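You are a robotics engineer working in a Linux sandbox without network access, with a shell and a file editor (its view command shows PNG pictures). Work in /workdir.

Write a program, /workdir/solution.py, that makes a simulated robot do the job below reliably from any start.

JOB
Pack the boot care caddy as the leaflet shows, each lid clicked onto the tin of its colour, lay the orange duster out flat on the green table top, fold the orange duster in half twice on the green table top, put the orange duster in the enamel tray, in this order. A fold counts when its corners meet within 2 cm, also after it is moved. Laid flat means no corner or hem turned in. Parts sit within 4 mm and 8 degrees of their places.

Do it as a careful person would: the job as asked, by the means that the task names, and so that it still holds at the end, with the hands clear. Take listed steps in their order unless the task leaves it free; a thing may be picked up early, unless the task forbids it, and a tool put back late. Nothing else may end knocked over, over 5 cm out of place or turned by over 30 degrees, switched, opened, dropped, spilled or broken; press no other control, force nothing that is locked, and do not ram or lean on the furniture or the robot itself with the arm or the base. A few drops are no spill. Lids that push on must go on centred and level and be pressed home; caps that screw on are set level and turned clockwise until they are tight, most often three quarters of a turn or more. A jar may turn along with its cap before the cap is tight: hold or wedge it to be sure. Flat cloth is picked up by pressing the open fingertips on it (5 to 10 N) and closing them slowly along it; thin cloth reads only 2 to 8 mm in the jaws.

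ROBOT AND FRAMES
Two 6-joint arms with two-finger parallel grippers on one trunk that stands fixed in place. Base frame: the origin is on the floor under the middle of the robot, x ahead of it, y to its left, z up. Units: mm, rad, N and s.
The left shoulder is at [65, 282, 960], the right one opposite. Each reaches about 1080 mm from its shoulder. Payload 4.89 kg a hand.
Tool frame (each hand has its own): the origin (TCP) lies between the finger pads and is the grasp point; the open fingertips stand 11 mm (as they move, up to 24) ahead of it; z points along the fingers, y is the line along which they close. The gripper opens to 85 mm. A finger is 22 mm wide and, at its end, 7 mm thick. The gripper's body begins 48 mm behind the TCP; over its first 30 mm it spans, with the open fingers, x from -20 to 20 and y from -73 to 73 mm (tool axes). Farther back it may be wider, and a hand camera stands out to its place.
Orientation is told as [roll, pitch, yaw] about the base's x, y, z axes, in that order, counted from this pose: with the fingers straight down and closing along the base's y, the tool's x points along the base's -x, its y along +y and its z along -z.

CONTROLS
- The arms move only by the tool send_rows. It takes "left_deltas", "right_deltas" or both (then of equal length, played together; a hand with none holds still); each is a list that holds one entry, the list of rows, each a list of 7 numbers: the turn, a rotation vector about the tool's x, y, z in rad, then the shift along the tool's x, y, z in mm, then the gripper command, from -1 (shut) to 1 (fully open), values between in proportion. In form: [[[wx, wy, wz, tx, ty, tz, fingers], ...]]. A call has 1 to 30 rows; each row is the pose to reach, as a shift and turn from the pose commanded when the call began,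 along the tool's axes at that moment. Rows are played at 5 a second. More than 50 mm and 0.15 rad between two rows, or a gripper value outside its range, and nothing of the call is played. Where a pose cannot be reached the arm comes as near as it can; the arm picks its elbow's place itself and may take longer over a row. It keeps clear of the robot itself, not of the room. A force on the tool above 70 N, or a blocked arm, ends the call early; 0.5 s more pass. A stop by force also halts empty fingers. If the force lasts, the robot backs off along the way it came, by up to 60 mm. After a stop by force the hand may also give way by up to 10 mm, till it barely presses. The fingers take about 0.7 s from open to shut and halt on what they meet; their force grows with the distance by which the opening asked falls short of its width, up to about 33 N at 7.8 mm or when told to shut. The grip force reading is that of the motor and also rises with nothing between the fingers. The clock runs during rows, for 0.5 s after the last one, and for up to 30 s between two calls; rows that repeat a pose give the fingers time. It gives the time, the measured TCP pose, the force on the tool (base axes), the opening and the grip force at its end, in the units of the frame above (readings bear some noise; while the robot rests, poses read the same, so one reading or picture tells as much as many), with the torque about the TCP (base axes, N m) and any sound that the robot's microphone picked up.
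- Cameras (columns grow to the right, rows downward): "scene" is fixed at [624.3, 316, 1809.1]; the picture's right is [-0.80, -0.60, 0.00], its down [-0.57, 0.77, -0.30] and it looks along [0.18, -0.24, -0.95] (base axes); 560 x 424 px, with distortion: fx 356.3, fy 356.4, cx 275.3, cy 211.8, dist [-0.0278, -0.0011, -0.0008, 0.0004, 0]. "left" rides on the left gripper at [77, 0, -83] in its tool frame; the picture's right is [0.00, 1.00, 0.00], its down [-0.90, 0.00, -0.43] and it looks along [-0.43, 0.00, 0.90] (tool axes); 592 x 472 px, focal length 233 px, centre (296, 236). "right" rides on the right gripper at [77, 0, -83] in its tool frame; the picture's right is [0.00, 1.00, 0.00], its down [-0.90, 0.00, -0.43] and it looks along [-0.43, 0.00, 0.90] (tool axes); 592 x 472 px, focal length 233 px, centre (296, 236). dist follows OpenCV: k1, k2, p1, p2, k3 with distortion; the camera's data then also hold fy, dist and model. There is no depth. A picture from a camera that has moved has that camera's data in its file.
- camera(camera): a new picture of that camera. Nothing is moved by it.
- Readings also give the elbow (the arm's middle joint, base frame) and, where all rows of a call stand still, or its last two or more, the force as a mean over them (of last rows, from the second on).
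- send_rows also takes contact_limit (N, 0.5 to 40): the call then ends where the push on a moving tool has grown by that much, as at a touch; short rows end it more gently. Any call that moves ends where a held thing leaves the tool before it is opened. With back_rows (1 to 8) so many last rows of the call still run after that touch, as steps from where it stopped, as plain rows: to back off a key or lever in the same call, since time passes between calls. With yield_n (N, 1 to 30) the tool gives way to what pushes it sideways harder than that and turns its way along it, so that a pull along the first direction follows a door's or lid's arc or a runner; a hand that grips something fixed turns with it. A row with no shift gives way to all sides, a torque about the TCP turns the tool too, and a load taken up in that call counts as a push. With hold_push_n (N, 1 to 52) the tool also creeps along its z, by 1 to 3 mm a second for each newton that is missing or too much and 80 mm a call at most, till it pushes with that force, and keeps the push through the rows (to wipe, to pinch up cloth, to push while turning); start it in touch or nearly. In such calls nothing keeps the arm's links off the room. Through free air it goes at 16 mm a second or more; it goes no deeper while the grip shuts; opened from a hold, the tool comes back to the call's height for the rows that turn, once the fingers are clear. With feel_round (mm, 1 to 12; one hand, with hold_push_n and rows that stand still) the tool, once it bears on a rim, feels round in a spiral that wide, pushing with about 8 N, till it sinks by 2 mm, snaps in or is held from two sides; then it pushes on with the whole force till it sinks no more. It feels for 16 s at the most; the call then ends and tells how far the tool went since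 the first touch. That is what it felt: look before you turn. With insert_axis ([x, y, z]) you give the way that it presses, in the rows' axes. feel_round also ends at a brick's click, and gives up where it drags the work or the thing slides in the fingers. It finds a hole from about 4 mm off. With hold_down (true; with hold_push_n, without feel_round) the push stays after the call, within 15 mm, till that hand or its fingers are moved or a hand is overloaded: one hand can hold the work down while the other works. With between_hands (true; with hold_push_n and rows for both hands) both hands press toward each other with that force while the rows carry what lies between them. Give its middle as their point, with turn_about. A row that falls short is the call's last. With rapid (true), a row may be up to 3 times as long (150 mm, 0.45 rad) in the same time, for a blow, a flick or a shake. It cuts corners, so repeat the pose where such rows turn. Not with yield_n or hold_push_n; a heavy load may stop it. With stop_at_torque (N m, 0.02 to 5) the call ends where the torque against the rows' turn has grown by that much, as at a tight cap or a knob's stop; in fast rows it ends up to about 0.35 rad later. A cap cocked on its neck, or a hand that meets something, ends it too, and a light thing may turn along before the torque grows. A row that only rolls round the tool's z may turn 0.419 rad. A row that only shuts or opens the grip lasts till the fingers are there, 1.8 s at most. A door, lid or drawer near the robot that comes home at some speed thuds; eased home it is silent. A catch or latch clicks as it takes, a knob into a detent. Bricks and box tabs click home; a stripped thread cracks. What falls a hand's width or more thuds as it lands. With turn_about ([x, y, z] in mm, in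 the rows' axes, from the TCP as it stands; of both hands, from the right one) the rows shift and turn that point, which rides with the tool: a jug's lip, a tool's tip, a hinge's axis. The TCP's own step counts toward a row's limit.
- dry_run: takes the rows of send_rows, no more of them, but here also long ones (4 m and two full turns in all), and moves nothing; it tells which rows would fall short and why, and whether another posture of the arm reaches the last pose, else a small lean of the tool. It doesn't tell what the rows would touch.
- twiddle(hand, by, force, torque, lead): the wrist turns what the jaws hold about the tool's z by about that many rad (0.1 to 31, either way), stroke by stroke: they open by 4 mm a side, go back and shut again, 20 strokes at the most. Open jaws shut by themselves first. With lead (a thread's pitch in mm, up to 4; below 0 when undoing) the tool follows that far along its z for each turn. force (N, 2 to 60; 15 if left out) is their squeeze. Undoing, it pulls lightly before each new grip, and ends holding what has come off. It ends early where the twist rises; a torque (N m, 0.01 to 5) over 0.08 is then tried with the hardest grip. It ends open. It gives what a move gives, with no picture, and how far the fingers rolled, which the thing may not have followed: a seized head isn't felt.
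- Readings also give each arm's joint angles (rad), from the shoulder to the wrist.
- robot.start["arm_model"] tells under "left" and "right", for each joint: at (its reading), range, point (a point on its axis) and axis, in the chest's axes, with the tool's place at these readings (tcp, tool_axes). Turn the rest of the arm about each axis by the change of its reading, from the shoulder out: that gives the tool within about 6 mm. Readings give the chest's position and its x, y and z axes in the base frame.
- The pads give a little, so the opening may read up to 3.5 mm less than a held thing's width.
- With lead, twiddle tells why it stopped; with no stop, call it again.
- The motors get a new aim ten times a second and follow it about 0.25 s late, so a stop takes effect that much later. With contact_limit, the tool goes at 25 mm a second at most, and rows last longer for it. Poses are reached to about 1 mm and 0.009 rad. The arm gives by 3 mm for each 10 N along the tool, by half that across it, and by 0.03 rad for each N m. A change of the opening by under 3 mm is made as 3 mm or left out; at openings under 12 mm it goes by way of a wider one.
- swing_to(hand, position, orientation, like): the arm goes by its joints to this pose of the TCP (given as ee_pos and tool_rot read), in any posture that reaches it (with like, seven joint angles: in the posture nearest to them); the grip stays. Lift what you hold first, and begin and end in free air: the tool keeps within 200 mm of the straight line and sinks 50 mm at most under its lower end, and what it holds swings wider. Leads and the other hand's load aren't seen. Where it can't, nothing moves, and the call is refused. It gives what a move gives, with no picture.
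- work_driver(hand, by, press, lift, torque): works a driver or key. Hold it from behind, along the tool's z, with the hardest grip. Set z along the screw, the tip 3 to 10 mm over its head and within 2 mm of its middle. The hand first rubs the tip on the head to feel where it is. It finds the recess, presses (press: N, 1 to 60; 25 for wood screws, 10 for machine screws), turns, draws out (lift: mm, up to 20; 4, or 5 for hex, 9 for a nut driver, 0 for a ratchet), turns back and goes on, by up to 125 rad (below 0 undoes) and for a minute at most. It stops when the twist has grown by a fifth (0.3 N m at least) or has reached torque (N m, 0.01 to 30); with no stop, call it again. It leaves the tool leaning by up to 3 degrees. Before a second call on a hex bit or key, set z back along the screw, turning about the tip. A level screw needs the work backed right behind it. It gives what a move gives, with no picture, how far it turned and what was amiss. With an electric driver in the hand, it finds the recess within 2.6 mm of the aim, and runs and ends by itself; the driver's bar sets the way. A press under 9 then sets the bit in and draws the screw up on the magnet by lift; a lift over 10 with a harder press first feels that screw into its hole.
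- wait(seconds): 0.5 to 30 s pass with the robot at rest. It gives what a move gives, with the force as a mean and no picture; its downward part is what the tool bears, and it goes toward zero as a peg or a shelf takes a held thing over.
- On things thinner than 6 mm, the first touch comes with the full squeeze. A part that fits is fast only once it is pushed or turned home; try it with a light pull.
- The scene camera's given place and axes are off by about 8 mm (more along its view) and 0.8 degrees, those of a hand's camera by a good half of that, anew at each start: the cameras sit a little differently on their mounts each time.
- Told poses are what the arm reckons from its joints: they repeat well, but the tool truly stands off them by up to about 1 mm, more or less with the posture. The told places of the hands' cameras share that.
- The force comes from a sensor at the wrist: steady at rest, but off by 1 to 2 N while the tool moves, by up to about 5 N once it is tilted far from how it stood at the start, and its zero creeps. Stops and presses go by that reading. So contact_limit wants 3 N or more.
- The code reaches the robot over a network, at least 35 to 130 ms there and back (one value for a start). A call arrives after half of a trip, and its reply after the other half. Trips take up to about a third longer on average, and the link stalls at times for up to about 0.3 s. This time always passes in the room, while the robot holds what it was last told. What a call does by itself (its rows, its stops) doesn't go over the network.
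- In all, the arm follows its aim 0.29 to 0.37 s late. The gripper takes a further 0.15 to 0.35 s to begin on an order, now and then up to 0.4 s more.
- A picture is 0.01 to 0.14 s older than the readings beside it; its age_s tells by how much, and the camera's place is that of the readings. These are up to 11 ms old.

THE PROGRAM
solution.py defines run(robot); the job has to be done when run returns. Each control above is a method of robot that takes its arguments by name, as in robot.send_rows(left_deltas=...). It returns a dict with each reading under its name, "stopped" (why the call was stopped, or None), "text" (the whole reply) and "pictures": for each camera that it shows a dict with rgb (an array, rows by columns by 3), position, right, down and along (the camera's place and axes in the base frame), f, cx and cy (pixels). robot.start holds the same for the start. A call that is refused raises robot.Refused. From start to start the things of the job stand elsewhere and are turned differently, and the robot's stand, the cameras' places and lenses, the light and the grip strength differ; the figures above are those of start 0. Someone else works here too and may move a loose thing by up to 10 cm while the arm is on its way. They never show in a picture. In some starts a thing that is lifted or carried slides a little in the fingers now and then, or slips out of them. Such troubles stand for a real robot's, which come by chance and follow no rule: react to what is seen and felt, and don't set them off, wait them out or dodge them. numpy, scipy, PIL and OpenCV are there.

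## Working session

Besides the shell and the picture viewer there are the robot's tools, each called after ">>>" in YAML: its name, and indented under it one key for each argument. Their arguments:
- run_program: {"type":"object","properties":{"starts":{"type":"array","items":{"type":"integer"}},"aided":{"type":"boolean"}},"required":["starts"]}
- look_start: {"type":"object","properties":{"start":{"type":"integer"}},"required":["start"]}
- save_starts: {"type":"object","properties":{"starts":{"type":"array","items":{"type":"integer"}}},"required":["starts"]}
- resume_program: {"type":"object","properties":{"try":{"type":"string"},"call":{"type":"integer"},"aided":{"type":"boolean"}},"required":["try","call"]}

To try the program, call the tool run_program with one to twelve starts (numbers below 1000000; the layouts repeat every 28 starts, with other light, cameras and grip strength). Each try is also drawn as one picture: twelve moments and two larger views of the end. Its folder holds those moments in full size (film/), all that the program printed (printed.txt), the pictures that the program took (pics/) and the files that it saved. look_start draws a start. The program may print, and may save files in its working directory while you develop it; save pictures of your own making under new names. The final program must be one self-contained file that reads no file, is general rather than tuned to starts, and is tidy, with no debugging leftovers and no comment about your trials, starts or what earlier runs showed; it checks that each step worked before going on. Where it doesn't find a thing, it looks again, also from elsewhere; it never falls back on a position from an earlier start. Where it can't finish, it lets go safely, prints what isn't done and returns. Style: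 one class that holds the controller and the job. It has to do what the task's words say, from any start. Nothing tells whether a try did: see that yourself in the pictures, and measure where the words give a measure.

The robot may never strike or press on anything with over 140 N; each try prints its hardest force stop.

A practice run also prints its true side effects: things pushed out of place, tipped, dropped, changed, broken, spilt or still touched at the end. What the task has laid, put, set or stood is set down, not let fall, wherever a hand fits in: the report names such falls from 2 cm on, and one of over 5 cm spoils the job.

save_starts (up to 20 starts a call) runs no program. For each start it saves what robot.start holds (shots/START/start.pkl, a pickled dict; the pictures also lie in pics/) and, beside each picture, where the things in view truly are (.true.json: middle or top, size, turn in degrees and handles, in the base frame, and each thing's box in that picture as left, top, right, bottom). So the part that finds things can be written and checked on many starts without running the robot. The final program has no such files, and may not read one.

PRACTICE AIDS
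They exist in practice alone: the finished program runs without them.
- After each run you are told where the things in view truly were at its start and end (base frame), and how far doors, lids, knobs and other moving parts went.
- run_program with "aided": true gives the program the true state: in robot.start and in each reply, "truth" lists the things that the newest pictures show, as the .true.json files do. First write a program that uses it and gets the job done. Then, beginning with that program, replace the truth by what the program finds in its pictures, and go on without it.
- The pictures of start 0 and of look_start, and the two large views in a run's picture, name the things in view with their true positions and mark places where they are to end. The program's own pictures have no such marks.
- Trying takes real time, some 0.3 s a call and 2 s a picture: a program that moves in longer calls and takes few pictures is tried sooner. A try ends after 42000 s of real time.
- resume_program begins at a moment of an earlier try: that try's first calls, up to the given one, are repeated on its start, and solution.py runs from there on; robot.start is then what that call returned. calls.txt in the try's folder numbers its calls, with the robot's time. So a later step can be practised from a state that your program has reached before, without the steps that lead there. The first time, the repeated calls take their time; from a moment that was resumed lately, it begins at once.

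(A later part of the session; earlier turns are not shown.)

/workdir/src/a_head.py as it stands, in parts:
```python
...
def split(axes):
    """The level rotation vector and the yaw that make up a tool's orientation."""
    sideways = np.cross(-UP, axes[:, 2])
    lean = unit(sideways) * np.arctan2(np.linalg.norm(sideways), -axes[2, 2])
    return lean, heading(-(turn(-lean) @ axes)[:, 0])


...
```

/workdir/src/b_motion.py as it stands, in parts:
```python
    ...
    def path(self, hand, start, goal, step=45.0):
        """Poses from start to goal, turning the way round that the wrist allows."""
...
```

```bash
cd /workdir && sed -n '2150,2461p' solution.py
```

```text
        spots = sorted((end + 50 * unit(seen.centre - end) for end in ends), key=heading)
        places, middle = dict(zip(("right", "left"), spots)), np.mean(spots, 0)
        facing = heading(middle - seen.centre)
        if (not all(pointed) or seen.area < 0.93 * SHEET ** 2 or self.was_tried(facing, self.tauten)
                or min((spots - self.bench.edge) @ self.bench.ahead) < 20):
            return False
        self.tried.append((facing, self.tauten))
        self.glide(places, middle, [(middle, 0.0)], 4.0, self.slack(seen, places) + 3)
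        self.duster = seen.centre
        return True

    def square_up(self, seen):
        frame = self.frame(seen)
        self.turn_round(seen, frame.centre, wrap(heading(self.bench.ahead) - frame.yaw))

    def flatten(self, seen):
        """Takes one step toward a flat duster: smooths it where that promises to help, else lays it out anew."""
        frame, heaped = self.frame(seen), seen.area < (0.38 if len(self.tried) < 2 else 0.56) * SHEET ** 2
        if self.lies_flat(seen):
            self.square_up(seen)
        elif not heaped and self.misses < 3 and np.sum((seen.rim - self.bench.edge) @ self.bench.ahead < 0) > 120:
            self.draw_in(seen, frame, self.hem(seen, frame.yaw + np.pi))
        elif heaped or not (self.tauten(seen) or self.smooth(seen)):
            self.largest, self.tried = 0.0, []
            if self.take_hem(seen, next(self.lifts)):
                self.spread()

    # ---------------------------------------------------------------- folding

    def juts(self, seen):
        return ((seen.rim - self.bench.edge) @ self.bench.ahead).min() < -5

    def slide(self, seen, length, jut):
        """Slides a duster that is so long until it lies square to the table's edge and juts out over it by so much.
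        Tells whether there was any need."""
        bench, frame = self.bench, self.frame(seen)
        goal = bench.edge + (length / 2 - jut) * bench.ahead
        middle = frame.centre + frame.ahead * (np.percentile((seen.rim - frame.centre) @ frame.ahead, 95) - length / 2)
        swing, ahead = wrap(heading(bench.ahead) - frame.yaw), (goal - middle) @ bench.ahead
        if abs(ahead) + abs(swing) * frame.width / 2 < 6 and abs((goal - middle) @ bench.aside) < 40:
            return False
        leading = middle + np.sign(ahead - 5) * (length / 2 - 60) * frame.ahead
        places = {hand: leading + side * max(0.37 * frame.width, 52) * frame.aside for hand, side in SIDE.items()}
        self.glide(places, middle, [(goal, swing)], 5.0 if frame.width > 200 else 10.0, self.slack(seen, places))
        return True

    def present(self, seen, length, jut):
        """Makes the near side of the duster, which is about so long, jut out evenly over the table's edge.
        Gives how it is seen then, and its length."""
        length = max(np.ptp(np.percentile(seen.rim @ self.frame(seen).ahead, (5, 95))), length - 3)
        for _ in range(4):
            if not self.slide(seen, length, jut + (0, 3, -3)[self.fumbles % 3]):
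                return seen, length
            seen = self.see_duster()
        raise RuntimeError("the duster does not slide into place")

    @staticmethod
    def jaw(hand, direction, lean, toe):
        """The yaw and lean of a hand that leans toward a heading with one finger over the other,
        toed in by an angle and with its camera on the outer side."""
        yaw = direction - SIDE[hand] * np.pi / 2
        tilt, turned = split(turn(pointing(direction, lean)) @ tool_axes(yaw, toe))
        return yaw + wrap(turned - yaw), tilt

    def clasp(self, seen, toes, layers, most):
        """Takes the jutting corners by their faces. The lower finger scoops the hem up,
        the upper one comes down to leave a slit, and both stroke outward to uncurl loose corners
        before they shut on so many layers, or up to a most. Gives where and how each hand holds."""
        edge, ahead, aside = self.bench.edge, self.bench.ahead, self.bench.aside
        along, across = ((seen.rim - edge) @ np.transpose([ahead, aside])).T
        across = across[(along > 0) & (along < 25)]
        places = {hand: edge - (3.5 + 10 * abs(toe)) * ahead
                  + SIDE[hand] * ((SIDE[hand] * across).max() - INSET) * aside
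                  for hand, toe in toes.items()}
        strokes = {hand: SIDE[hand] * aside * (layers == 1 or hand == self.tray_hand()) for hand in toes}
        leans, stroke, slit = dict.fromkeys(toes, 1.25), 44, 4 + 3 * layers

        def station(out, height, opening, inward):
            stances = {}
            for hand, toe in toes.items():
                yaw, tilt = self.jaw(hand, heading(ahead), leans[hand], toe)
                axes = turn(tilt) @ tool_axes(yaw)
                middle = axes @ (0, opening / 2 * np.sign(axes[2, 1]), fingertip(0) - fingertip(opening))
                tip = at(places[hand] - out * ahead - inward * strokes[hand], TABLE + height) + middle
                stances[hand] = tip, yaw, tilt
            return stances

        def lowest():
            return [{hand: self.leaned(hand, tip, turn(tilt) @ tool_axes(yaw))
                     for hand, (tip, yaw, tilt) in station(out, -40, 64, stroke).items()} for out in (42, 0)]

        for hand in toes:
            while leans[hand] > 0.9 and not all(self.reaches(hand, poses[hand]) for poses in lowest()):
                leans[hand] -= 0.05
        while stroke and min(map(self.gap, lowest())) < 18:
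            stroke -= 4
        self.sweep(station(42, 80, 64, stroke), step=45, opening=64)
        self.sweep(station(42, -40, 64, stroke), station(12, -40, 64, stroke), settle=1)
        self.sweep(*(station(*spot, 64, stroke) for spot in ((0, -38), (2, -22), (4, -10), (8, -1))), step=7, settle=1)
        for opening in (48, 34, 20, slit):
            self.sweep(station(9, 0, opening, stroke), opening=opening, settle=1)
        self.sweep(station(4, 0, slit, stroke / 2), station(2, 0, slit, 0), step=6, settle=1)
        self.sweep(station(0, 1, 0, 0), opening=0, settle=3)
        if not all(0.75 * layers < self.width(hand) < 1.1 * most + 2.2 for hand in toes):
            self.sweep(station(0, 0, 26, 0), opening=26, settle=3)
            self.sweep(station(42, 0, 26, 0), station(42, 140, 26, 0), step=20)
            self.fumbles += 1
            raise RuntimeError("the duster's corners were not caught")
        self.fumbles, self.pinched = 0, {hand: -SIDE[hand] * np.pi / 2 for hand in toes}
        return {hand: SimpleNamespace(place=places[hand], toe=toe, lean=leans[hand]) for hand, toe in toes.items()}

    def lead(self, holds, *course, **options):
        """Leads both clasping hands through a course of distances ahead of their places, heights and leans."""
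        ahead = self.bench.ahead
        self.sweep(*[{hand: (at(hold.place + along * ahead, TABLE + height),
                             *self.jaw(hand, heading(ahead), min(lean, hold.lean - 0.1), hold.toe))
                      for hand, hold in holds.items()} for along, height, lean in course], **options)
        self.check_grip()

    def raise_hem(self, seen, layers, most):
        """Clasps both jutting corners and lifts them till the duster hangs before the table; gives the holds."""
        limits = (-0.1, 0.28) if layers == 1 else (0.05, 0.37)
        toes = {hand: np.clip(0.25 - side * self.bench.askew / 4, *limits) for hand, side in SIDE.items()}
        holds = self.clasp(seen, toes, layers, most)
        self.lead(holds, (5, 60, 0.9), (0, 150, 0.4), (-38, 304, 0.1), step=25, settle=2)
        return holds

    def fold(self, seen, layers):
        """Lifts the duster by its near corners, drapes it back on the table with the other two toward the robot,
        and lays the ones it holds on those."""
        ahead, aside = self.bench.ahead, self.bench.aside
        seen, length = self.present(seen, SHEET, 28)
        holds = self.raise_hem(seen, layers, layers)
        places = {hand: hold.place for hand, hold in holds.items()}
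        low = 12 + 8 * max(hold.toe for hold in holds.values())
        self.lead(holds, (-38, 195, 0.1), (60, 168, 0), (222, 137, 0), step=22, settle=1)
        self.lead(holds, (187, 107, 0.3), (142, 66, 0.7), step=15, settle=2)
        shifts = []
        for hand, side in SIDE.items():
            below = self.silhouette(self.look(hand), places[hand], 5.0, 3000)
            if below and hand not in self.dazzled:
                taken = ((places[hand] @ aside + side * INSET) * aside
                         + (self.outermost(seen, side * aside, ahead) @ ahead - length) * ahead)
                shifts.append(self.outermost(below, side * aside, -ahead) - taken)
        shifts = [shift for shift in shifts if np.linalg.norm(shift - 70 * ahead) < 45]
        if not shifts:
            raise RuntimeError("the duster's lower corners are not to be seen")
        row = places["left"] - places["right"]
        allowance = 3 * (layers - 1) * SIDE[self.tray_hand()] * aside - 4.5 * ahead
        middle = places["right"] + row / 2 + np.mean(shifts, 0) + allowance
        row = np.linalg.norm(row) * unit(row + shifts[0] - shifts[-1])
        for hand, hold in holds.items():
            hold.place = middle + SIDE[hand] * row / 2
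        self.lead(holds, (10, 35, 0.9), (0, low, 1.0), step=12, settle=2)
        self.pinched.clear()
        self.lead(holds, (0, low + 3, 1.0), opening=14, settle=3)
        self.lead(holds, (-34, low + 5, 1.0), step=9)
        self.lead(holds, (-40, 140, 0.6), opening=60)
        self.duster = middle + 50 * ahead

    def fold_first(self, seen):
        frame = self.frame(seen)
        askew = abs(wrap(heading(self.bench.ahead) - frame.yaw))
        if askew > 0.2 or np.linalg.norm(frame.centre - self.bench.centre) > 70:
            return self.square_up(seen)
        self.loose = heading(-self.bench.ahead)
        self.fold(seen, 1)

    def tray_hand(self):
        return min(SIDE, key=lambda hand: np.linalg.norm(self.things[TRAY][0] - self.shoulder(hand)))

    def loose_side(self, frame):
        """The heading in which the loose hems of the duster face after its first fold."""
        return snap(self.loose, frame.yaw + np.pi / 2 * (frame.depth > frame.width), 2)

    def fold_second(self, seen):
        """Turns the folded duster's loose hems to the side of the hand that will stow it; once they are there,
        folds it."""
        frame = self.frame(seen)
        self.loose = self.loose_side(frame)
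        swing = wrap(heading(SIDE[self.tray_hand()] * self.bench.aside) - self.loose)
        if abs(swing) < 0.2:
            return self.fold(seen, 2)
        swing = np.clip(swing, -1.7, 1.7)
        self.turn_round(seen, frame.centre, swing, 8.0, self.loose + np.pi / 2)
        self.loose += swing

    def stow(self, seen):
        """Lifts the folded duster by its four corners and lays it down along a diagonal of the tray.
        A short drag at the end draws the layers even."""
        self.see_tray([])
        seen, _ = self.present(seen, SHEET / 2, 31)
        hand, (tray, axes) = self.tray_hand(), self.things[TRAY]
        self.park(OTHER[hand])
        hold = self.clasp(seen, {hand: 0.5 - 0.2 * ramp(abs(self.bench.askew), 0.5, 1.2)}, 4, 4)[hand]
        diagonal = heading(self.bench.ahead - SIDE[hand] * self.bench.aside)

        def station(origin, direction, along, height, lean):
            """The hand leans less than it should where its arm would come too low."""
            tip = at(origin + along * toward(direction), TABLE + height)
            yaw, tilt = self.jaw(hand, direction, lean, hold.toe - 0.68)
            if lean > 0.6 and self.arm_room(hand, self.leaned(hand, tip, turn(tilt) @ tool_axes(yaw))) < 30:
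                return station(origin, direction, along, height, lean - 0.05)
            return {hand: (tip, yaw, tilt)}

        def over_tray(direction, *course):
            """The duster hangs a little askew from the hand, so the hand's course is as much askew the other way."""
            origin = tray[:2] + 11 * SIDE[hand] * toward(direction + np.pi / 2)
            return [station(origin, direction + 0.11 * SIDE[hand], *spot) for spot in course]

        def strain(direction):
            cost = abs(direction - diagonal)
            for stances in over_tray(direction, (122, 225, 0), (-83, 42, 1.1)):
                tip, yaw, tilt = stances[hand]
                tool = turn(tilt) @ tool_axes(yaw)
                reach, _, roll, _ = self.posture(hand, (tip - fingertip(0) * tool[:, 2], tool))
                cost += max(reach - 806, 0) / 60 + 9 * (abs(roll) > 2.95)
            return cost

        direction = min(diagonal + wrap(heading(axes[:, 0]) + np.arange(1, 8, 2) * np.pi / 4 - diagonal), key=strain)
        self.sweep(*(station(hold.place, diagonal, *spot) for spot in ((10, 60, 0.8), (60, 150, 0.3), (80, 225, 0))),
                   *over_tray(direction, (122, 225, 0)), step=23, settle=3)
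        self.check_grip()
        self.sweep(*over_tray(direction, (130, 190, 0), (92, 178, 0.35), (32, 150, 0.8), (-30, 98, 1.1), (-66, 52, 1.1),
                              (-83, 42, 1.1), (-83, 27, 0.75), (-82, 18, 0.58)), step=15, settle=2)
        self.pinched.clear()
        self.grip(hand, 14, 4)
        self.sweep(*over_tray(direction, (-93, 29, 0.6), (-108, 56, 0.6)), step=9)
        self.sweep(*over_tray(direction, (-114, 140, 0.4)), opening=60)
        self.duster = tray[:2]

    def progress(self, seen, before):
        """How many of the duster's four steps are seen to be done, when so many were before the last move."""
        frame = self.frame(seen)
        short, long = sorted((frame.depth, frame.width))
        outside = self.outside_tray(seen.rim)
        if self.lies_flat(seen) and not self.juts(seen) or before == 1 and seen.area > 0.92 * SHEET ** 2:
            return 1
        tips, pointed = self.tips(seen, self.loose_side(frame), 26)
        even = all(pointed[:2]) and 275 < np.linalg.norm(tips[0] - tips[1]) < 310
        if before and short < 158 and frame.fill > 0.9 and even:
            return 2
        if before > 1 and long < 180 and frame.fill > 0.85 and (outside.min() > 0 or outside.max() < 10):
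            return 3 if outside.min() > 0 else 4
        return 0

    def put_down(self):
        """After a mishap, lays down on the bench whatever the hands still hold."""
        for hand in [hand for hand in self.pinched if self.width(hand) < 0.7]:
            self.let_go([hand])
            self.park(hand)
        if not self.pinched:
            return
        edge, ahead, aside = self.bench.edge, self.bench.ahead, self.bench.aside
        middle = np.mean([self.tip(hand) for hand in self.pinched], 0)
        height, self.duster = middle[2] - TABLE, middle[:2]
        try:
            if height > 30 or (middle[:2] - edge) @ ahead < 50:
                origin = edge + np.clip((middle[:2] - edge) @ aside, -100, 100) * aside
                self.lay(middle[:2], ahead, [(0, max(height, 70))])
                self.lay(origin, ahead, [(110, max(height, 70)), (190, 15)])
                self.duster = self.bench.centre
        except RuntimeError:
            self.sweep({hand: (at(self.tip(hand), TABLE + 30), *split(self.pose(hand)[1])[::-1])
                        for hand in self.pinched},
                       contact_limit=5)
        finally:
            self.let_go(list(self.pinched))

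    def finish_duster(self):
        """Takes the duster through its four steps, each time by what is seen; gives how many are done.
        Where a step keeps failing, it begins anew."""
        steps, done = (self.flatten, self.fold_first, self.fold_second, self.stow), 0
        for _ in range(ROUNDS):
            try:
                self.put_down()
                if self.bench is None:
                    self.prepare_bench()
                seen, done = self.see_duster(), done if self.misses < 3 else 0
                if done and self.juts(seen) and self.slide(seen, self.frame(seen).depth, -18):
                    seen = self.see_duster()
                done = self.progress(seen, done)
                if done == len(steps):
                    break
                steps[done](seen)
                self.misses = 0
            except (RuntimeError, self.robot.Refused) as trouble:
                self.misses += 1
                if self.misses > (8 if self.duster is not None else 1):
                    print("Giving up:", trouble)
                    break
        return done


    # ---------------------------------------------------------------- the job

    def run(self):
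        steps = ["pack the caddy", "lay the duster flat", "fold it once", "fold it again", "put it in the tray"]
        done = 0
        try:
            if self.survey() and all(self.pack(name) for name in SEATS):
                done = 1 + self.finish_duster()
            self.put_down()
            for hand in SIDE:
                self.park(hand)
        except (RuntimeError, self.robot.Refused) as trouble:
            print("Stopped:", trouble)
        print("Not done: " + ", ".join(steps[done:]) if steps[done:] else "The job is done.")


def run(robot):
    Job(robot).run()
```

```bash
cd /workdir && sed -n '/def see_duster/,/^    def /p' solution.py; sed -n '/def lies_flat/,/^    def /p' solution.py; ls runs/101_start476/pics/*.png | tail -32 | xargs -n1 basename | tr '\n' ' '
```

```text
    def see_duster(self):
        """Looks at the duster from above until all of it is in the picture, searching the table if need be."""
        spots = self.table_spots()[::3]
        for attempt in range(8):
            if self.duster is None:
                spot = spots[attempt % len(spots)]
                hand = self.viewer("left" if spot[1] > -100 else "right")
                self.park(OTHER[hand])
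                self.duster = self.spot_duster([self.look_at(hand, spot, 420, opening=85), self.look("scene")])
                continue
            near = np.linalg.norm(self.duster - self.shoulder(self.packer)[:2]) < 995
            hand = self.viewer(self.packer if near else OTHER[self.packer])
            target = at(self.duster + 25 * unit(self.shoulder(hand)[:2] - self.duster), TABLE)
            self.park(OTHER[hand])
            seen = self.silhouette(self.look_at(hand, target, 340 + 25 * min(attempt, 3), opening=85), target)
            self.duster = seen and seen.centre
            if seen and (not seen.cut or attempt > 2):
                return seen
        raise RuntimeError("the duster is not to be seen")

    def fit_tray(self, view, place, yaws):
    def lies_flat(self, seen):
        """Tells whether the duster shows its full size and four pointed corners."""
        tips, pointed = self.tips(seen, self.frame(seen).yaw)
        side, diagonal = (np.linalg.norm(tips - np.roll(tips, step, 0), axis=1).min() for step in (1, 2))
        return all(pointed) and seen.area > 0.95 * SHEET ** 2 and side > 0.93 * SHEET and diagonal > 1.333 * SHEET

    def tauten(self, seen):
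180_left.png 182_left.png 188_left.png 196_left.png 198_scene.png 200_right.png 202_right.png 204_right.png 206_right.png 210_left.png 212_left.png 215_right.png 237_left.png 252_right.png 276_left.png 291_right.png 307_left.png 322_left.png 333_left.png 345_left.png 355_left.png 369_left.png 370_right.png 378_left.png 389_left.png 399_left.png 413_left.png 414_right.png 421_left.png 425_right.png 435_left.png 454_left.png 
```

```bash
cd /workdir && cat > dev/t91.py <<'E'
import glob,os,sys,numpy as np,cv2
rows=[]
for d in sorted(glob.glob('runs/%s_*'%sys.argv[1])):
    P=sorted(glob.glob(d+'/pics/*.png'),key=lambda p:int(os.path.basename(p).split('_')[0]))
    N=[int(os.path.basename(p).split('_')[0]) for p in P]
    pairs=[i for i in range(len(P)-1) if N[i+1]==N[i]+1 and 'left' in P[i] and 'right' in P[i+1]]
    a,b=pairs[-2:]
    tiles=[]
    for i in (a-2,a+2,b+2,len(P)-1):
        im=cv2.imread(P[i]); c=im[20:330,141:451].copy()
        c=cv2.resize(c,(230,230),interpolation=cv2.INTER_AREA)
        cv2.putText(c,d[-3:]+' '+os.path.basename(P[i])[:-4],(3,14),0,0.45,(255,255,255),1)
        tiles.append(c)
    rows.append(np.hstack(tiles)); print(d,len(pairs),[N[i] for i in pairs])
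h=len(rows)//2
cv2.imwrite('dev/m101.png',np.hstack([np.vstack(rows[:h]),np.vstack(rows[h:])]))
E
python3 dev/t91.py 101
```

```text
runs/101_start476 2 [369, 413]
runs/101_start479 2 [325, 369]
runs/101_start481 2 [462, 505]
runs/101_start483 2 [360, 403]
runs/101_start485 2 [471, 514]
runs/101_start488 2 [438, 482]
runs/101_start492 2 [353, 397]
runs/101_start494 2 [485, 528]
runs/101_start497 2 [335, 379]
runs/101_start499 4 [671, 714, 912, 954]
runs/101_start502 2 [376, 420]
runs/101_start503 2 [360, 403]
```

View /workdir/dev/m101.png

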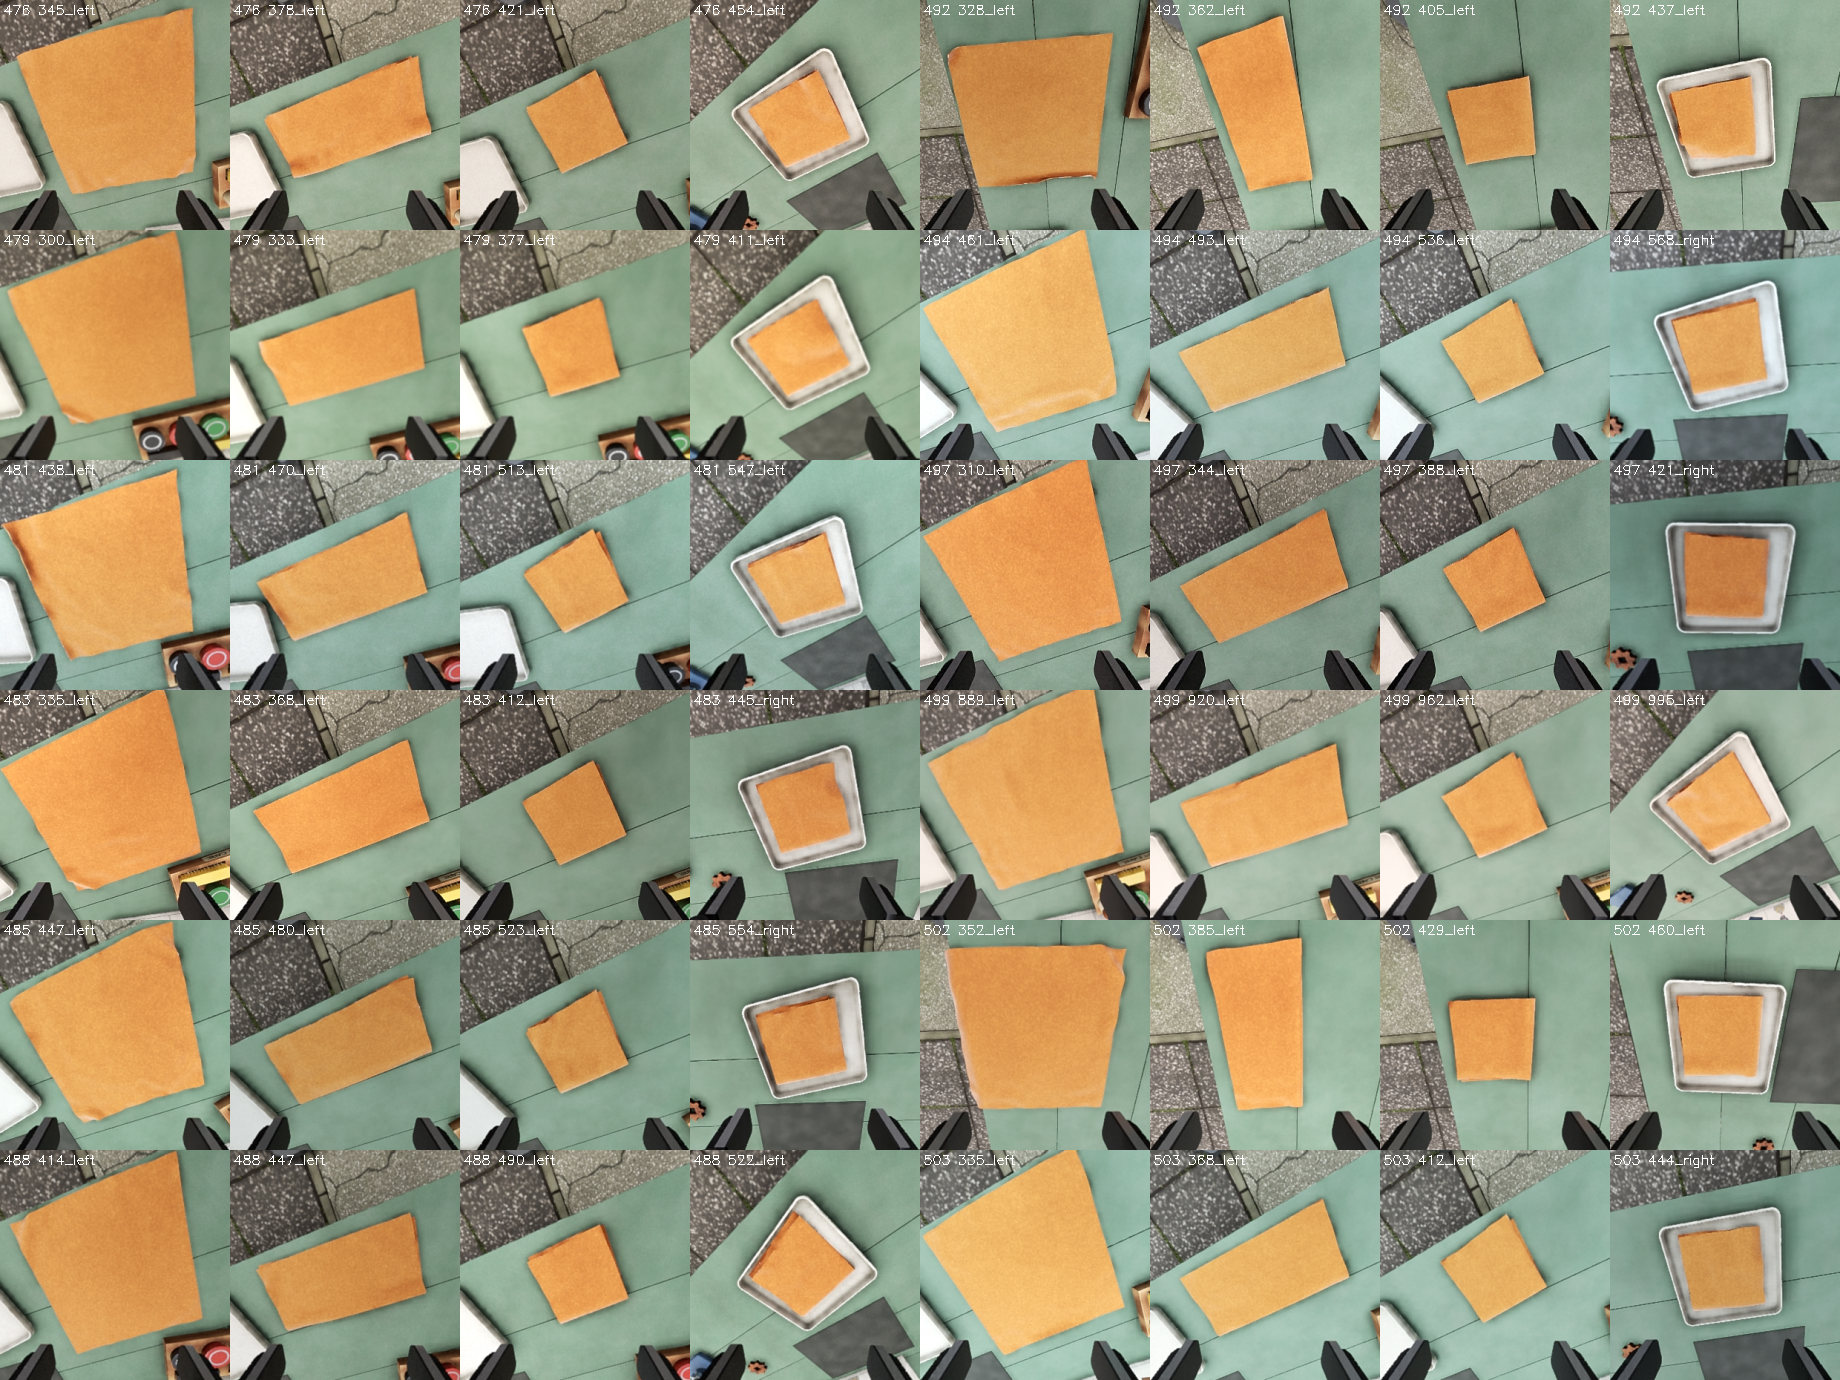

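```bash
cd /workdir && cat > dev/t92.py <<'E'
import cv2,numpy as np
S=[(476,345,190,170),(479,300,75,415-230),(481,438,20,535-460),(483,335,85,882-690),(485,447,88,1115-920),(485,447,170,935-920),(492,328,955-920,50),(492,328,1090-920,178),(502,352,1118-920,955-920),(502,352,975-920,1100-920),(494,461,1110-920,390-230),(488,414,15,1222-1150)]
T=[]
for s,n,x,y in S:
    im=cv2.imread(f'runs/101_start{s}/pics/{n}_left.png'); X=int(141+x*310/230);Y=int(20+y*310/230)
    im=cv2.copyMakeBorder(im,50,50,50,50,cv2.BORDER_CONSTANT)
    c=cv2.resize(im[Y+10:Y+90,X+10:X+90],None,fx=4.5,fy=4.5,interpolation=cv2.INTER_CUBIC)
    cv2.putText(c,str(s),(3,16),0,0.6,(255,255,255),2);T.append(c)
cv2.imwrite('dev/m101b.png',np.vstack([np.hstack(T[i:i+4]) for i in (0,4,8)]))
E
python3 dev/t92.py; sed -n '/def tips/,/^    def /p' solution.py; grep -n "^SHEET" solution.py; cat dev/s2.sh; dev/s2.sh 100 | cut -c1-220 | head -70
```

```text
    def tips(seen, yaw, bluntest=31):
        """The outermost points along the diagonals of a duster that lies square to a heading, counter-clockwise
        from the one to the right of that heading, and whether the outline is pointed there."""
        tips, pointed = [], []
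        for angle in yaw + np.arange(-1, 6, 2) * np.pi / 4:
            out, beside = (seen.rim @ spin(angle)[:2, :2]).T
            tips.append(seen.rim[out.argmax()])
            pointed.append(np.ptp(beside[out > out.max() - 5]) < bluntest)
        return np.array(tips), pointed

    def hem(self, seen, facing):
31:SHEET, INSET = 300.0, 16.0
#!/bin/bash
cd /workdir; dev/sum.sh $1 2>&1 | grep . | sed 's/<[a-z_,]*,\([a-z_]*,[a-z_]*\)>/<\1>/g; s/ p[0-9.]*\(\/[0-9.]*\)\?//g' | cut -c1-1100
100_start435 slip@29 [185:D0 0.28] dodge SPREAD [277:D0 0.5] wipe(91) wipe(1) [298:D0 0.99] tauten(16) [308:D1 0.99 min268 top15] c2.0/1.5 [339:D2 0.51 [6, 7]] [349:D2 0.51 [6, 8]] c2.8/2.4 [380:D3 0.26 max12] c4.1 [410:
100_start439 [172:D0 0.27] SPREAD [235:D0 0.44] wipe(74) wipe(2) [255:D0 0.48] wipe(87) wipe(4) [278:D0 0.51] SPREAD [340:D0 0.56] wipe(5) [351:D0 0.72] wipe(-104) wipe(-9) [372:D0 0.78] turn_over(2) c1.6/1.6 [399:D0 0.8
100_start441 [171:D0 0.25] slip@247 !not in the fingers<carry,check_grip> [256:D0 0.19] SPREAD [304:D0 0.46] wipe(-92) wipe(-5) [325:D0 0.54] wipe(135) wipe(39) wipe(0) [362:D0 0.55]x2 SPREAD [410:D0 0.31] SPREAD [450:D0
100_start443 [187:D0 0.28] [249:D0 0.7] [259:D0 0.74] wipe(-3) [270:D0 0.77] turn_over(1) c1.7/0.0 !corners were not caught<raise_hem,clasp> [294:D0 0.95] [304:D1 0.98 min281 top13] c1.9/1.9 [335:D2 0.5 [2, 8]] [345:D2 0
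100_start444 slip@29 [196:D0 0.28] [258:D0 0.68] wipe(-26) wipe(-38) wipe(-4) [289:D0 0.86] turn_over(-5) c0.0/1.9 !corners were not caught<raise_hem,clasp> [313:D0 0.98] [323:D1 0.98 min287 top12] c1.9/1.9 [354:D2 0.5 [
100_start445 slip@15 [194:D0 0.26] slip@248 !not in the fingers<carry,check_grip> [257:D0 0.28] dodge SPREAD [333:D0 0.3] dodge SPREAD [417:D0 0.32] SPREAD [487:D0 0.67] turn_over(-170) turn_over(-72) turn_over(-2) c0.0/
100_start446 [180:D0 0.26] SPREAD [220:D0 0.65] wipe(2) [233:D0 0.82] [245:D0 0.9] [257:D0 0.93] [267:D0 0.96] [277:D0 0.98] [287:D1 0.98 min280 top10] c0.0/1.5 !corners were not caught<raise_hem,clasp> [325:D1 1.0 min28
100_start464 [174:D0 0.25] [228:D0 0.63] wipe(-29) wipe(-2) [249:D0 0.83] turn_over(89) turn_over(2) c1.7/1.7 [288:D0 0.88] [298:D1 0.98 min289 top8] c1.7/1.7 [329:D2 0.52 [2, 6]] [339:D2 0.53 [2, 8]] c3.1/2.8 [370:D3 0.
```

View /workdir/dev/m101b.png

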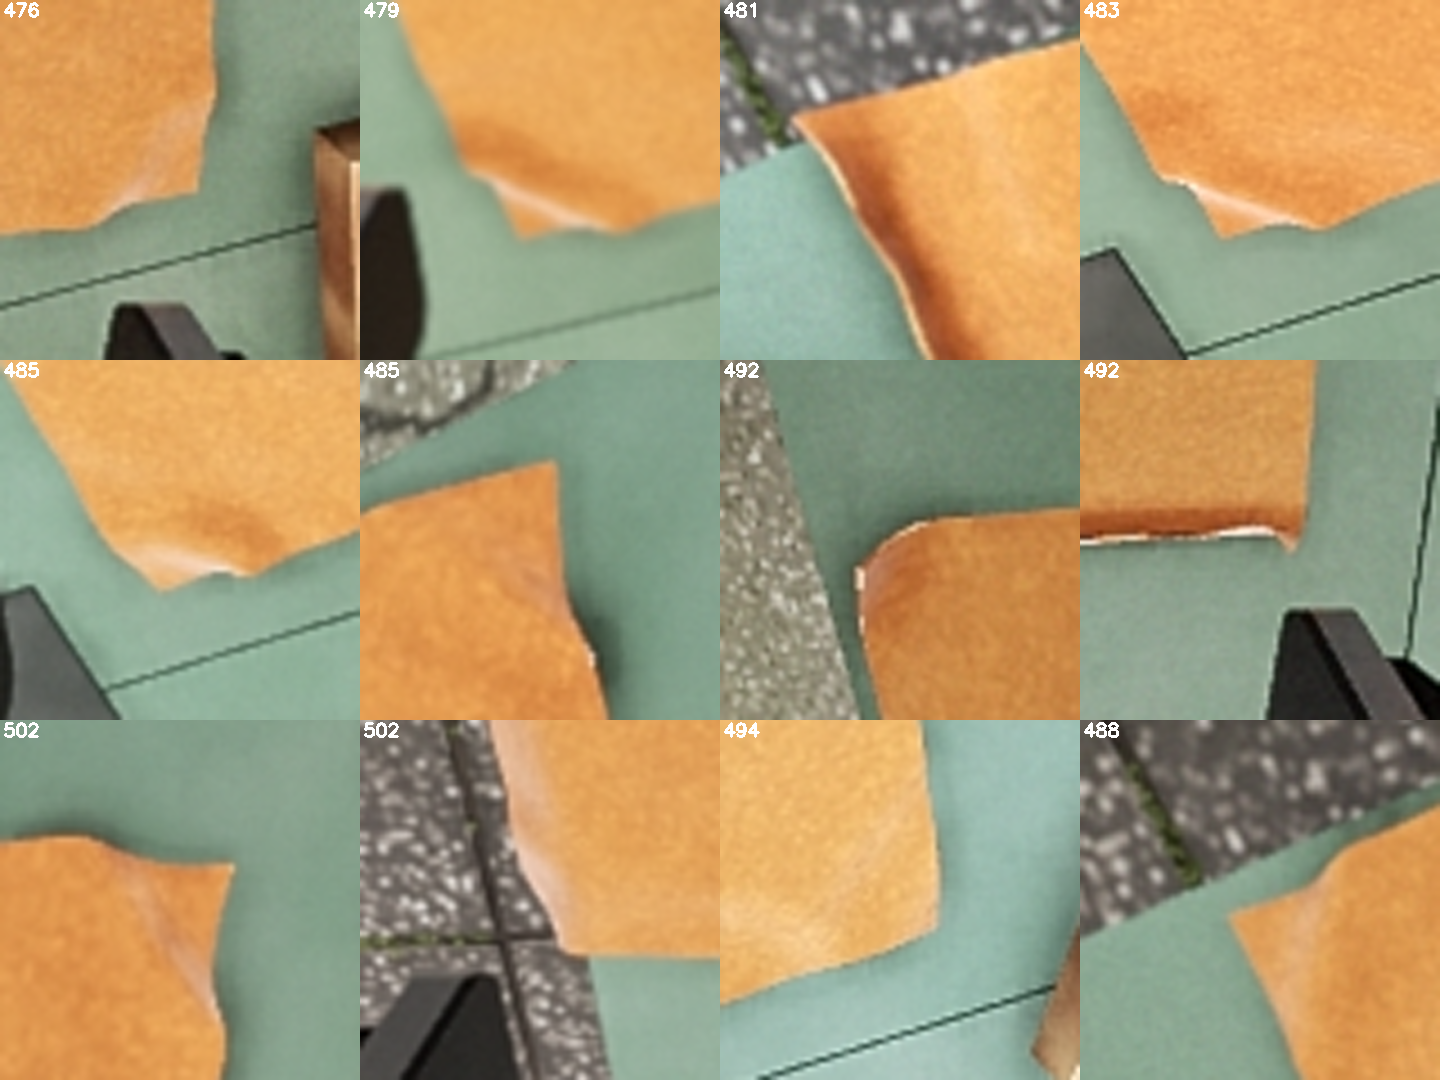

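```bash
cd /workdir && cat > dev/t93.py <<'E'
import glob,os,numpy as np,cv2
def pics(s):
    return sorted(glob.glob(f'runs/101_start{s}/pics/*.png'),key=lambda p:int(os.path.basename(p).split('_')[0]))
def tile(p,z):
    c=cv2.resize(cv2.imread(p)[0:330,131:461],(z,z),interpolation=cv2.INTER_CUBIC)
    cv2.putText(c,p[14:17]+' '+os.path.basename(p)[:-4],(3,14),0,0.45,(255,255,255),1);return c
R=[]
for s,n in ((492,328),(481,438)):
    P=pics(s);i=[k for k,p in enumerate(P) if os.path.basename(p).startswith(str(n))][0]
    R.append(np.hstack([tile(p,560) for p in P[i-2:i+1]]))
cv2.imwrite('dev/m101c.png',np.vstack(R))
P=[p for p in pics(499) if int(os.path.basename(p).split('_')[0])>600]
T=[tile(p,230) for p in P]
while len(T)%8:T.append(T[0]*0)
cv2.imwrite('dev/m101d.png',np.vstack([np.hstack(T[i:i+8]) for i in range(0,len(T),8)]))
E
python3 dev/t93.py
```

```text
(no output)
```

View /workdir/dev/m101c.png

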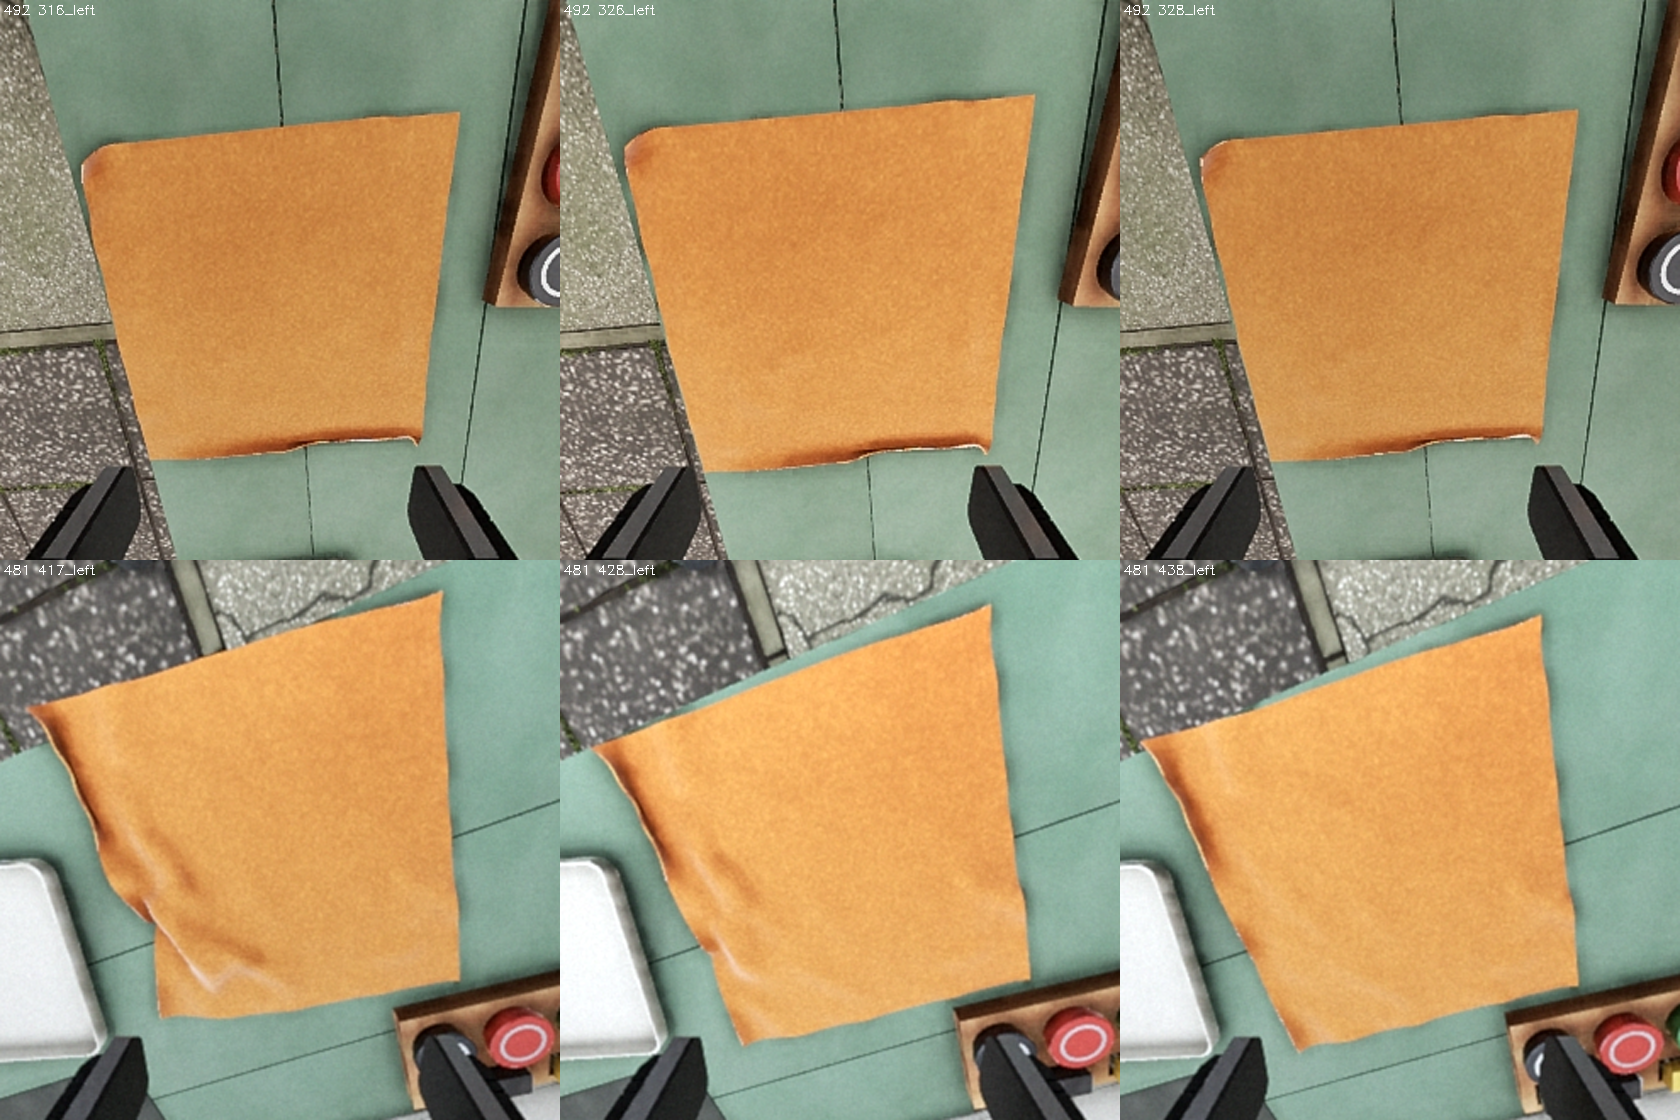

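View /workdir/dev/m101d.png

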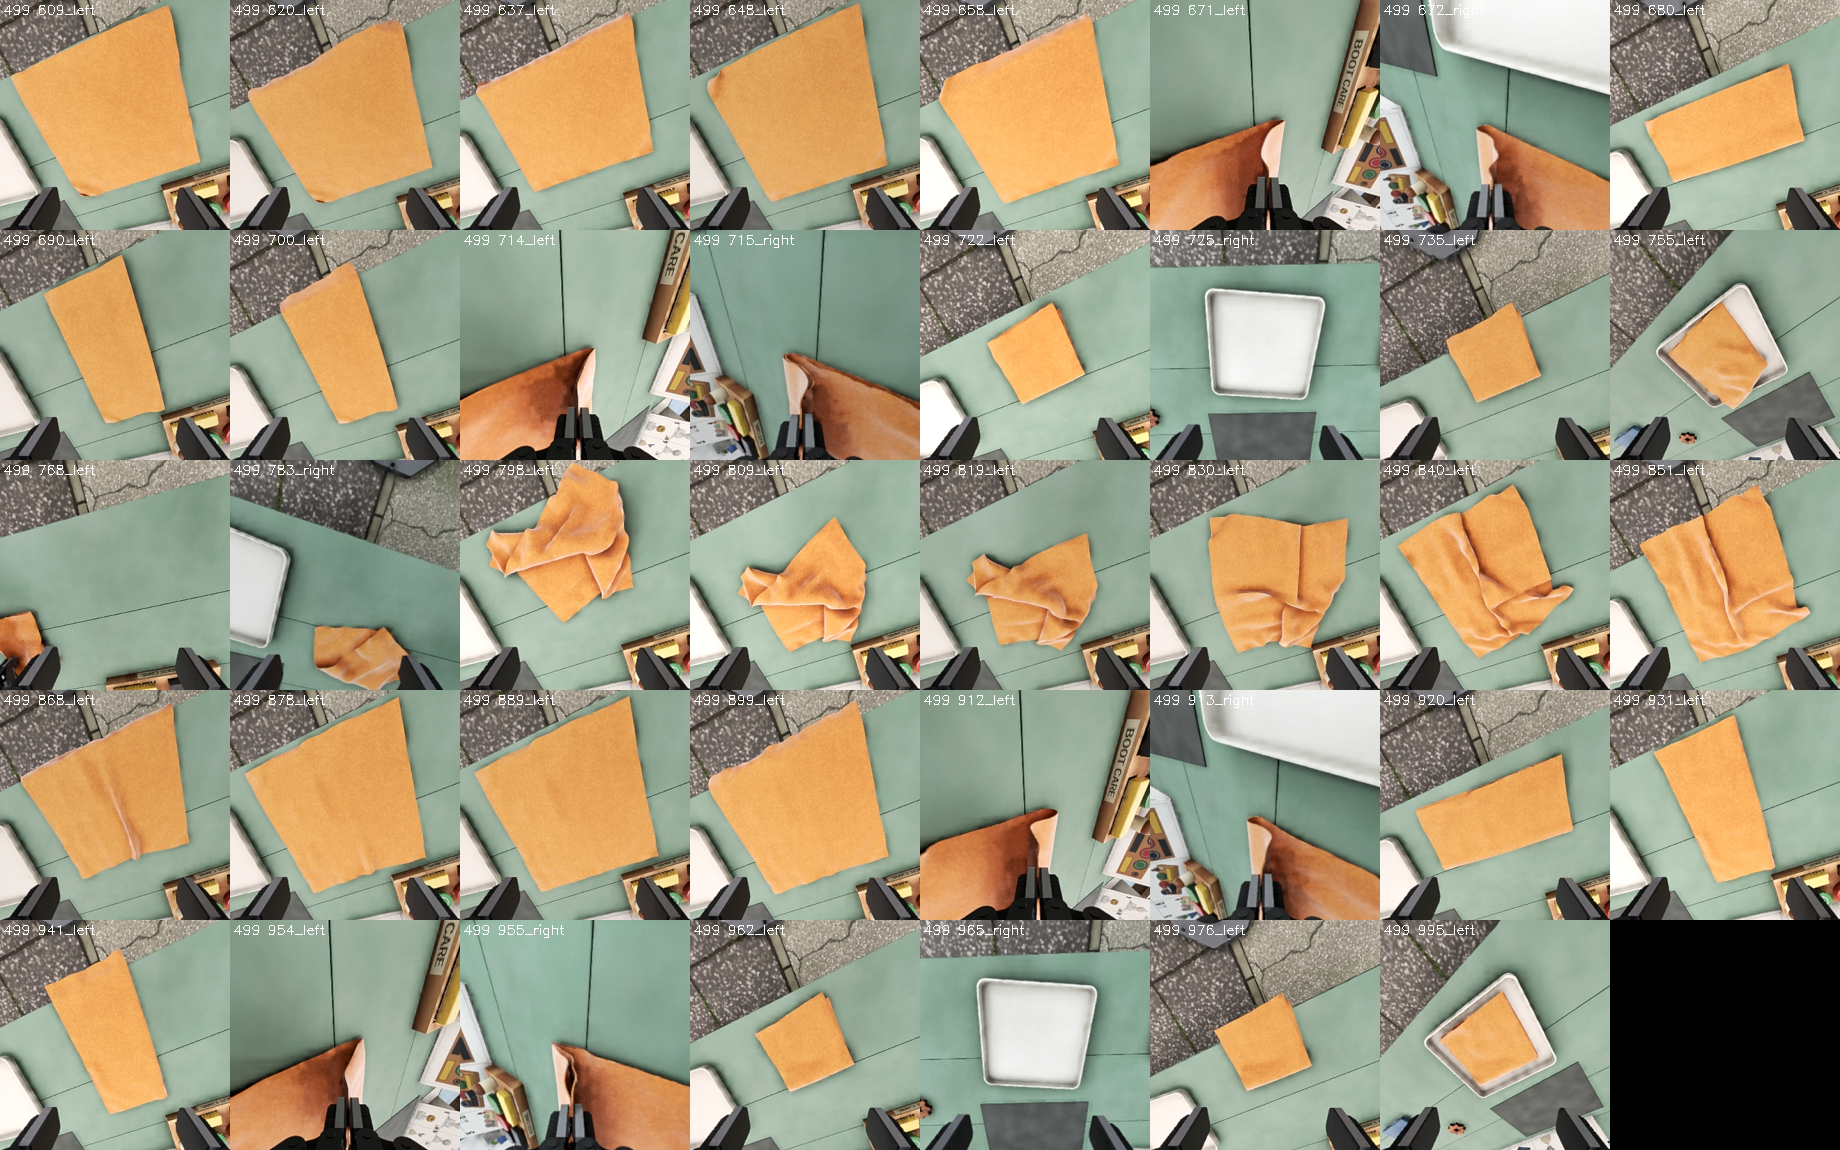

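```bash
cd /workdir && cp solution.py final_101.py && cmp solution.py runs/101_start492/solution.py && echo same; grep -n camera runs/101_start492/calls.txt | tail -18; ls runs/101_start492/pics/*.png | tail -18 | xargs -n1 basename | tr '\n' ' '; echo; grep -n camera runs/101_start481/calls.txt | tail -16; ls runs/101_start481/pics/*.png | tail -16 | xargs -n1 basename | tr '\n' ' '
cat > solution.py <<'E'
def run(robot):
    for reply in (robot.start, robot.camera(camera="scene")):
        for thing in reply.get("truth", []):
            if "duster" in str(thing):
                print(thing)
    robot.camera(camera="right")
E
```

```text
same
242:242 450.2 s camera
259:259 500.9 s camera
269:269 524.7 s camera
271:271 526.1 s camera
281:281 547.3 s camera
283:283 548.7 s camera
293:293 567.9 s camera
306:306 601.7 s camera
307:307 601.8 s camera
314:314 618.3 s camera
324:324 643.5 s camera
334:334 667.1 s camera
347:347 698.6 s camera
348:348 698.7 s camera
355:355 714.5 s camera
357:357 717.5 s camera
367:367 742.8 s camera
385:385 786.5 s camera
284_left.png 303_left.png 313_left.png 316_left.png 326_left.png 328_left.png 339_left.png 353_left.png 354_right.png 362_left.png 372_left.png 383_left.png 397_left.png 398_right.png 405_left.png 407_left.png 418_left.png 437_left.png 
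357:357 734.2 s camera
367:367 756.7 s camera
377:377 778.3 s camera
387:387 796.6 s camera
397:397 817.7 s camera
410:410 849.9 s camera
411:411 850.0 s camera
418:418 865.1 s camera
428:428 888.5 s camera
438:438 909.4 s camera
451:451 940.9 s camera
452:452 941.0 s camera
459:459 957.0 s camera
462:462 963.0 s camera
472:472 984.9 s camera
491:491 1035.9 s camera
406_left.png 417_left.png 428_left.png 438_left.png 448_left.png 462_left.png 463_right.png 470_left.png 481_left.png 491_left.png 505_left.png 506_right.png 513_left.png 517_right.png 527_left.png 547_left.png 
```

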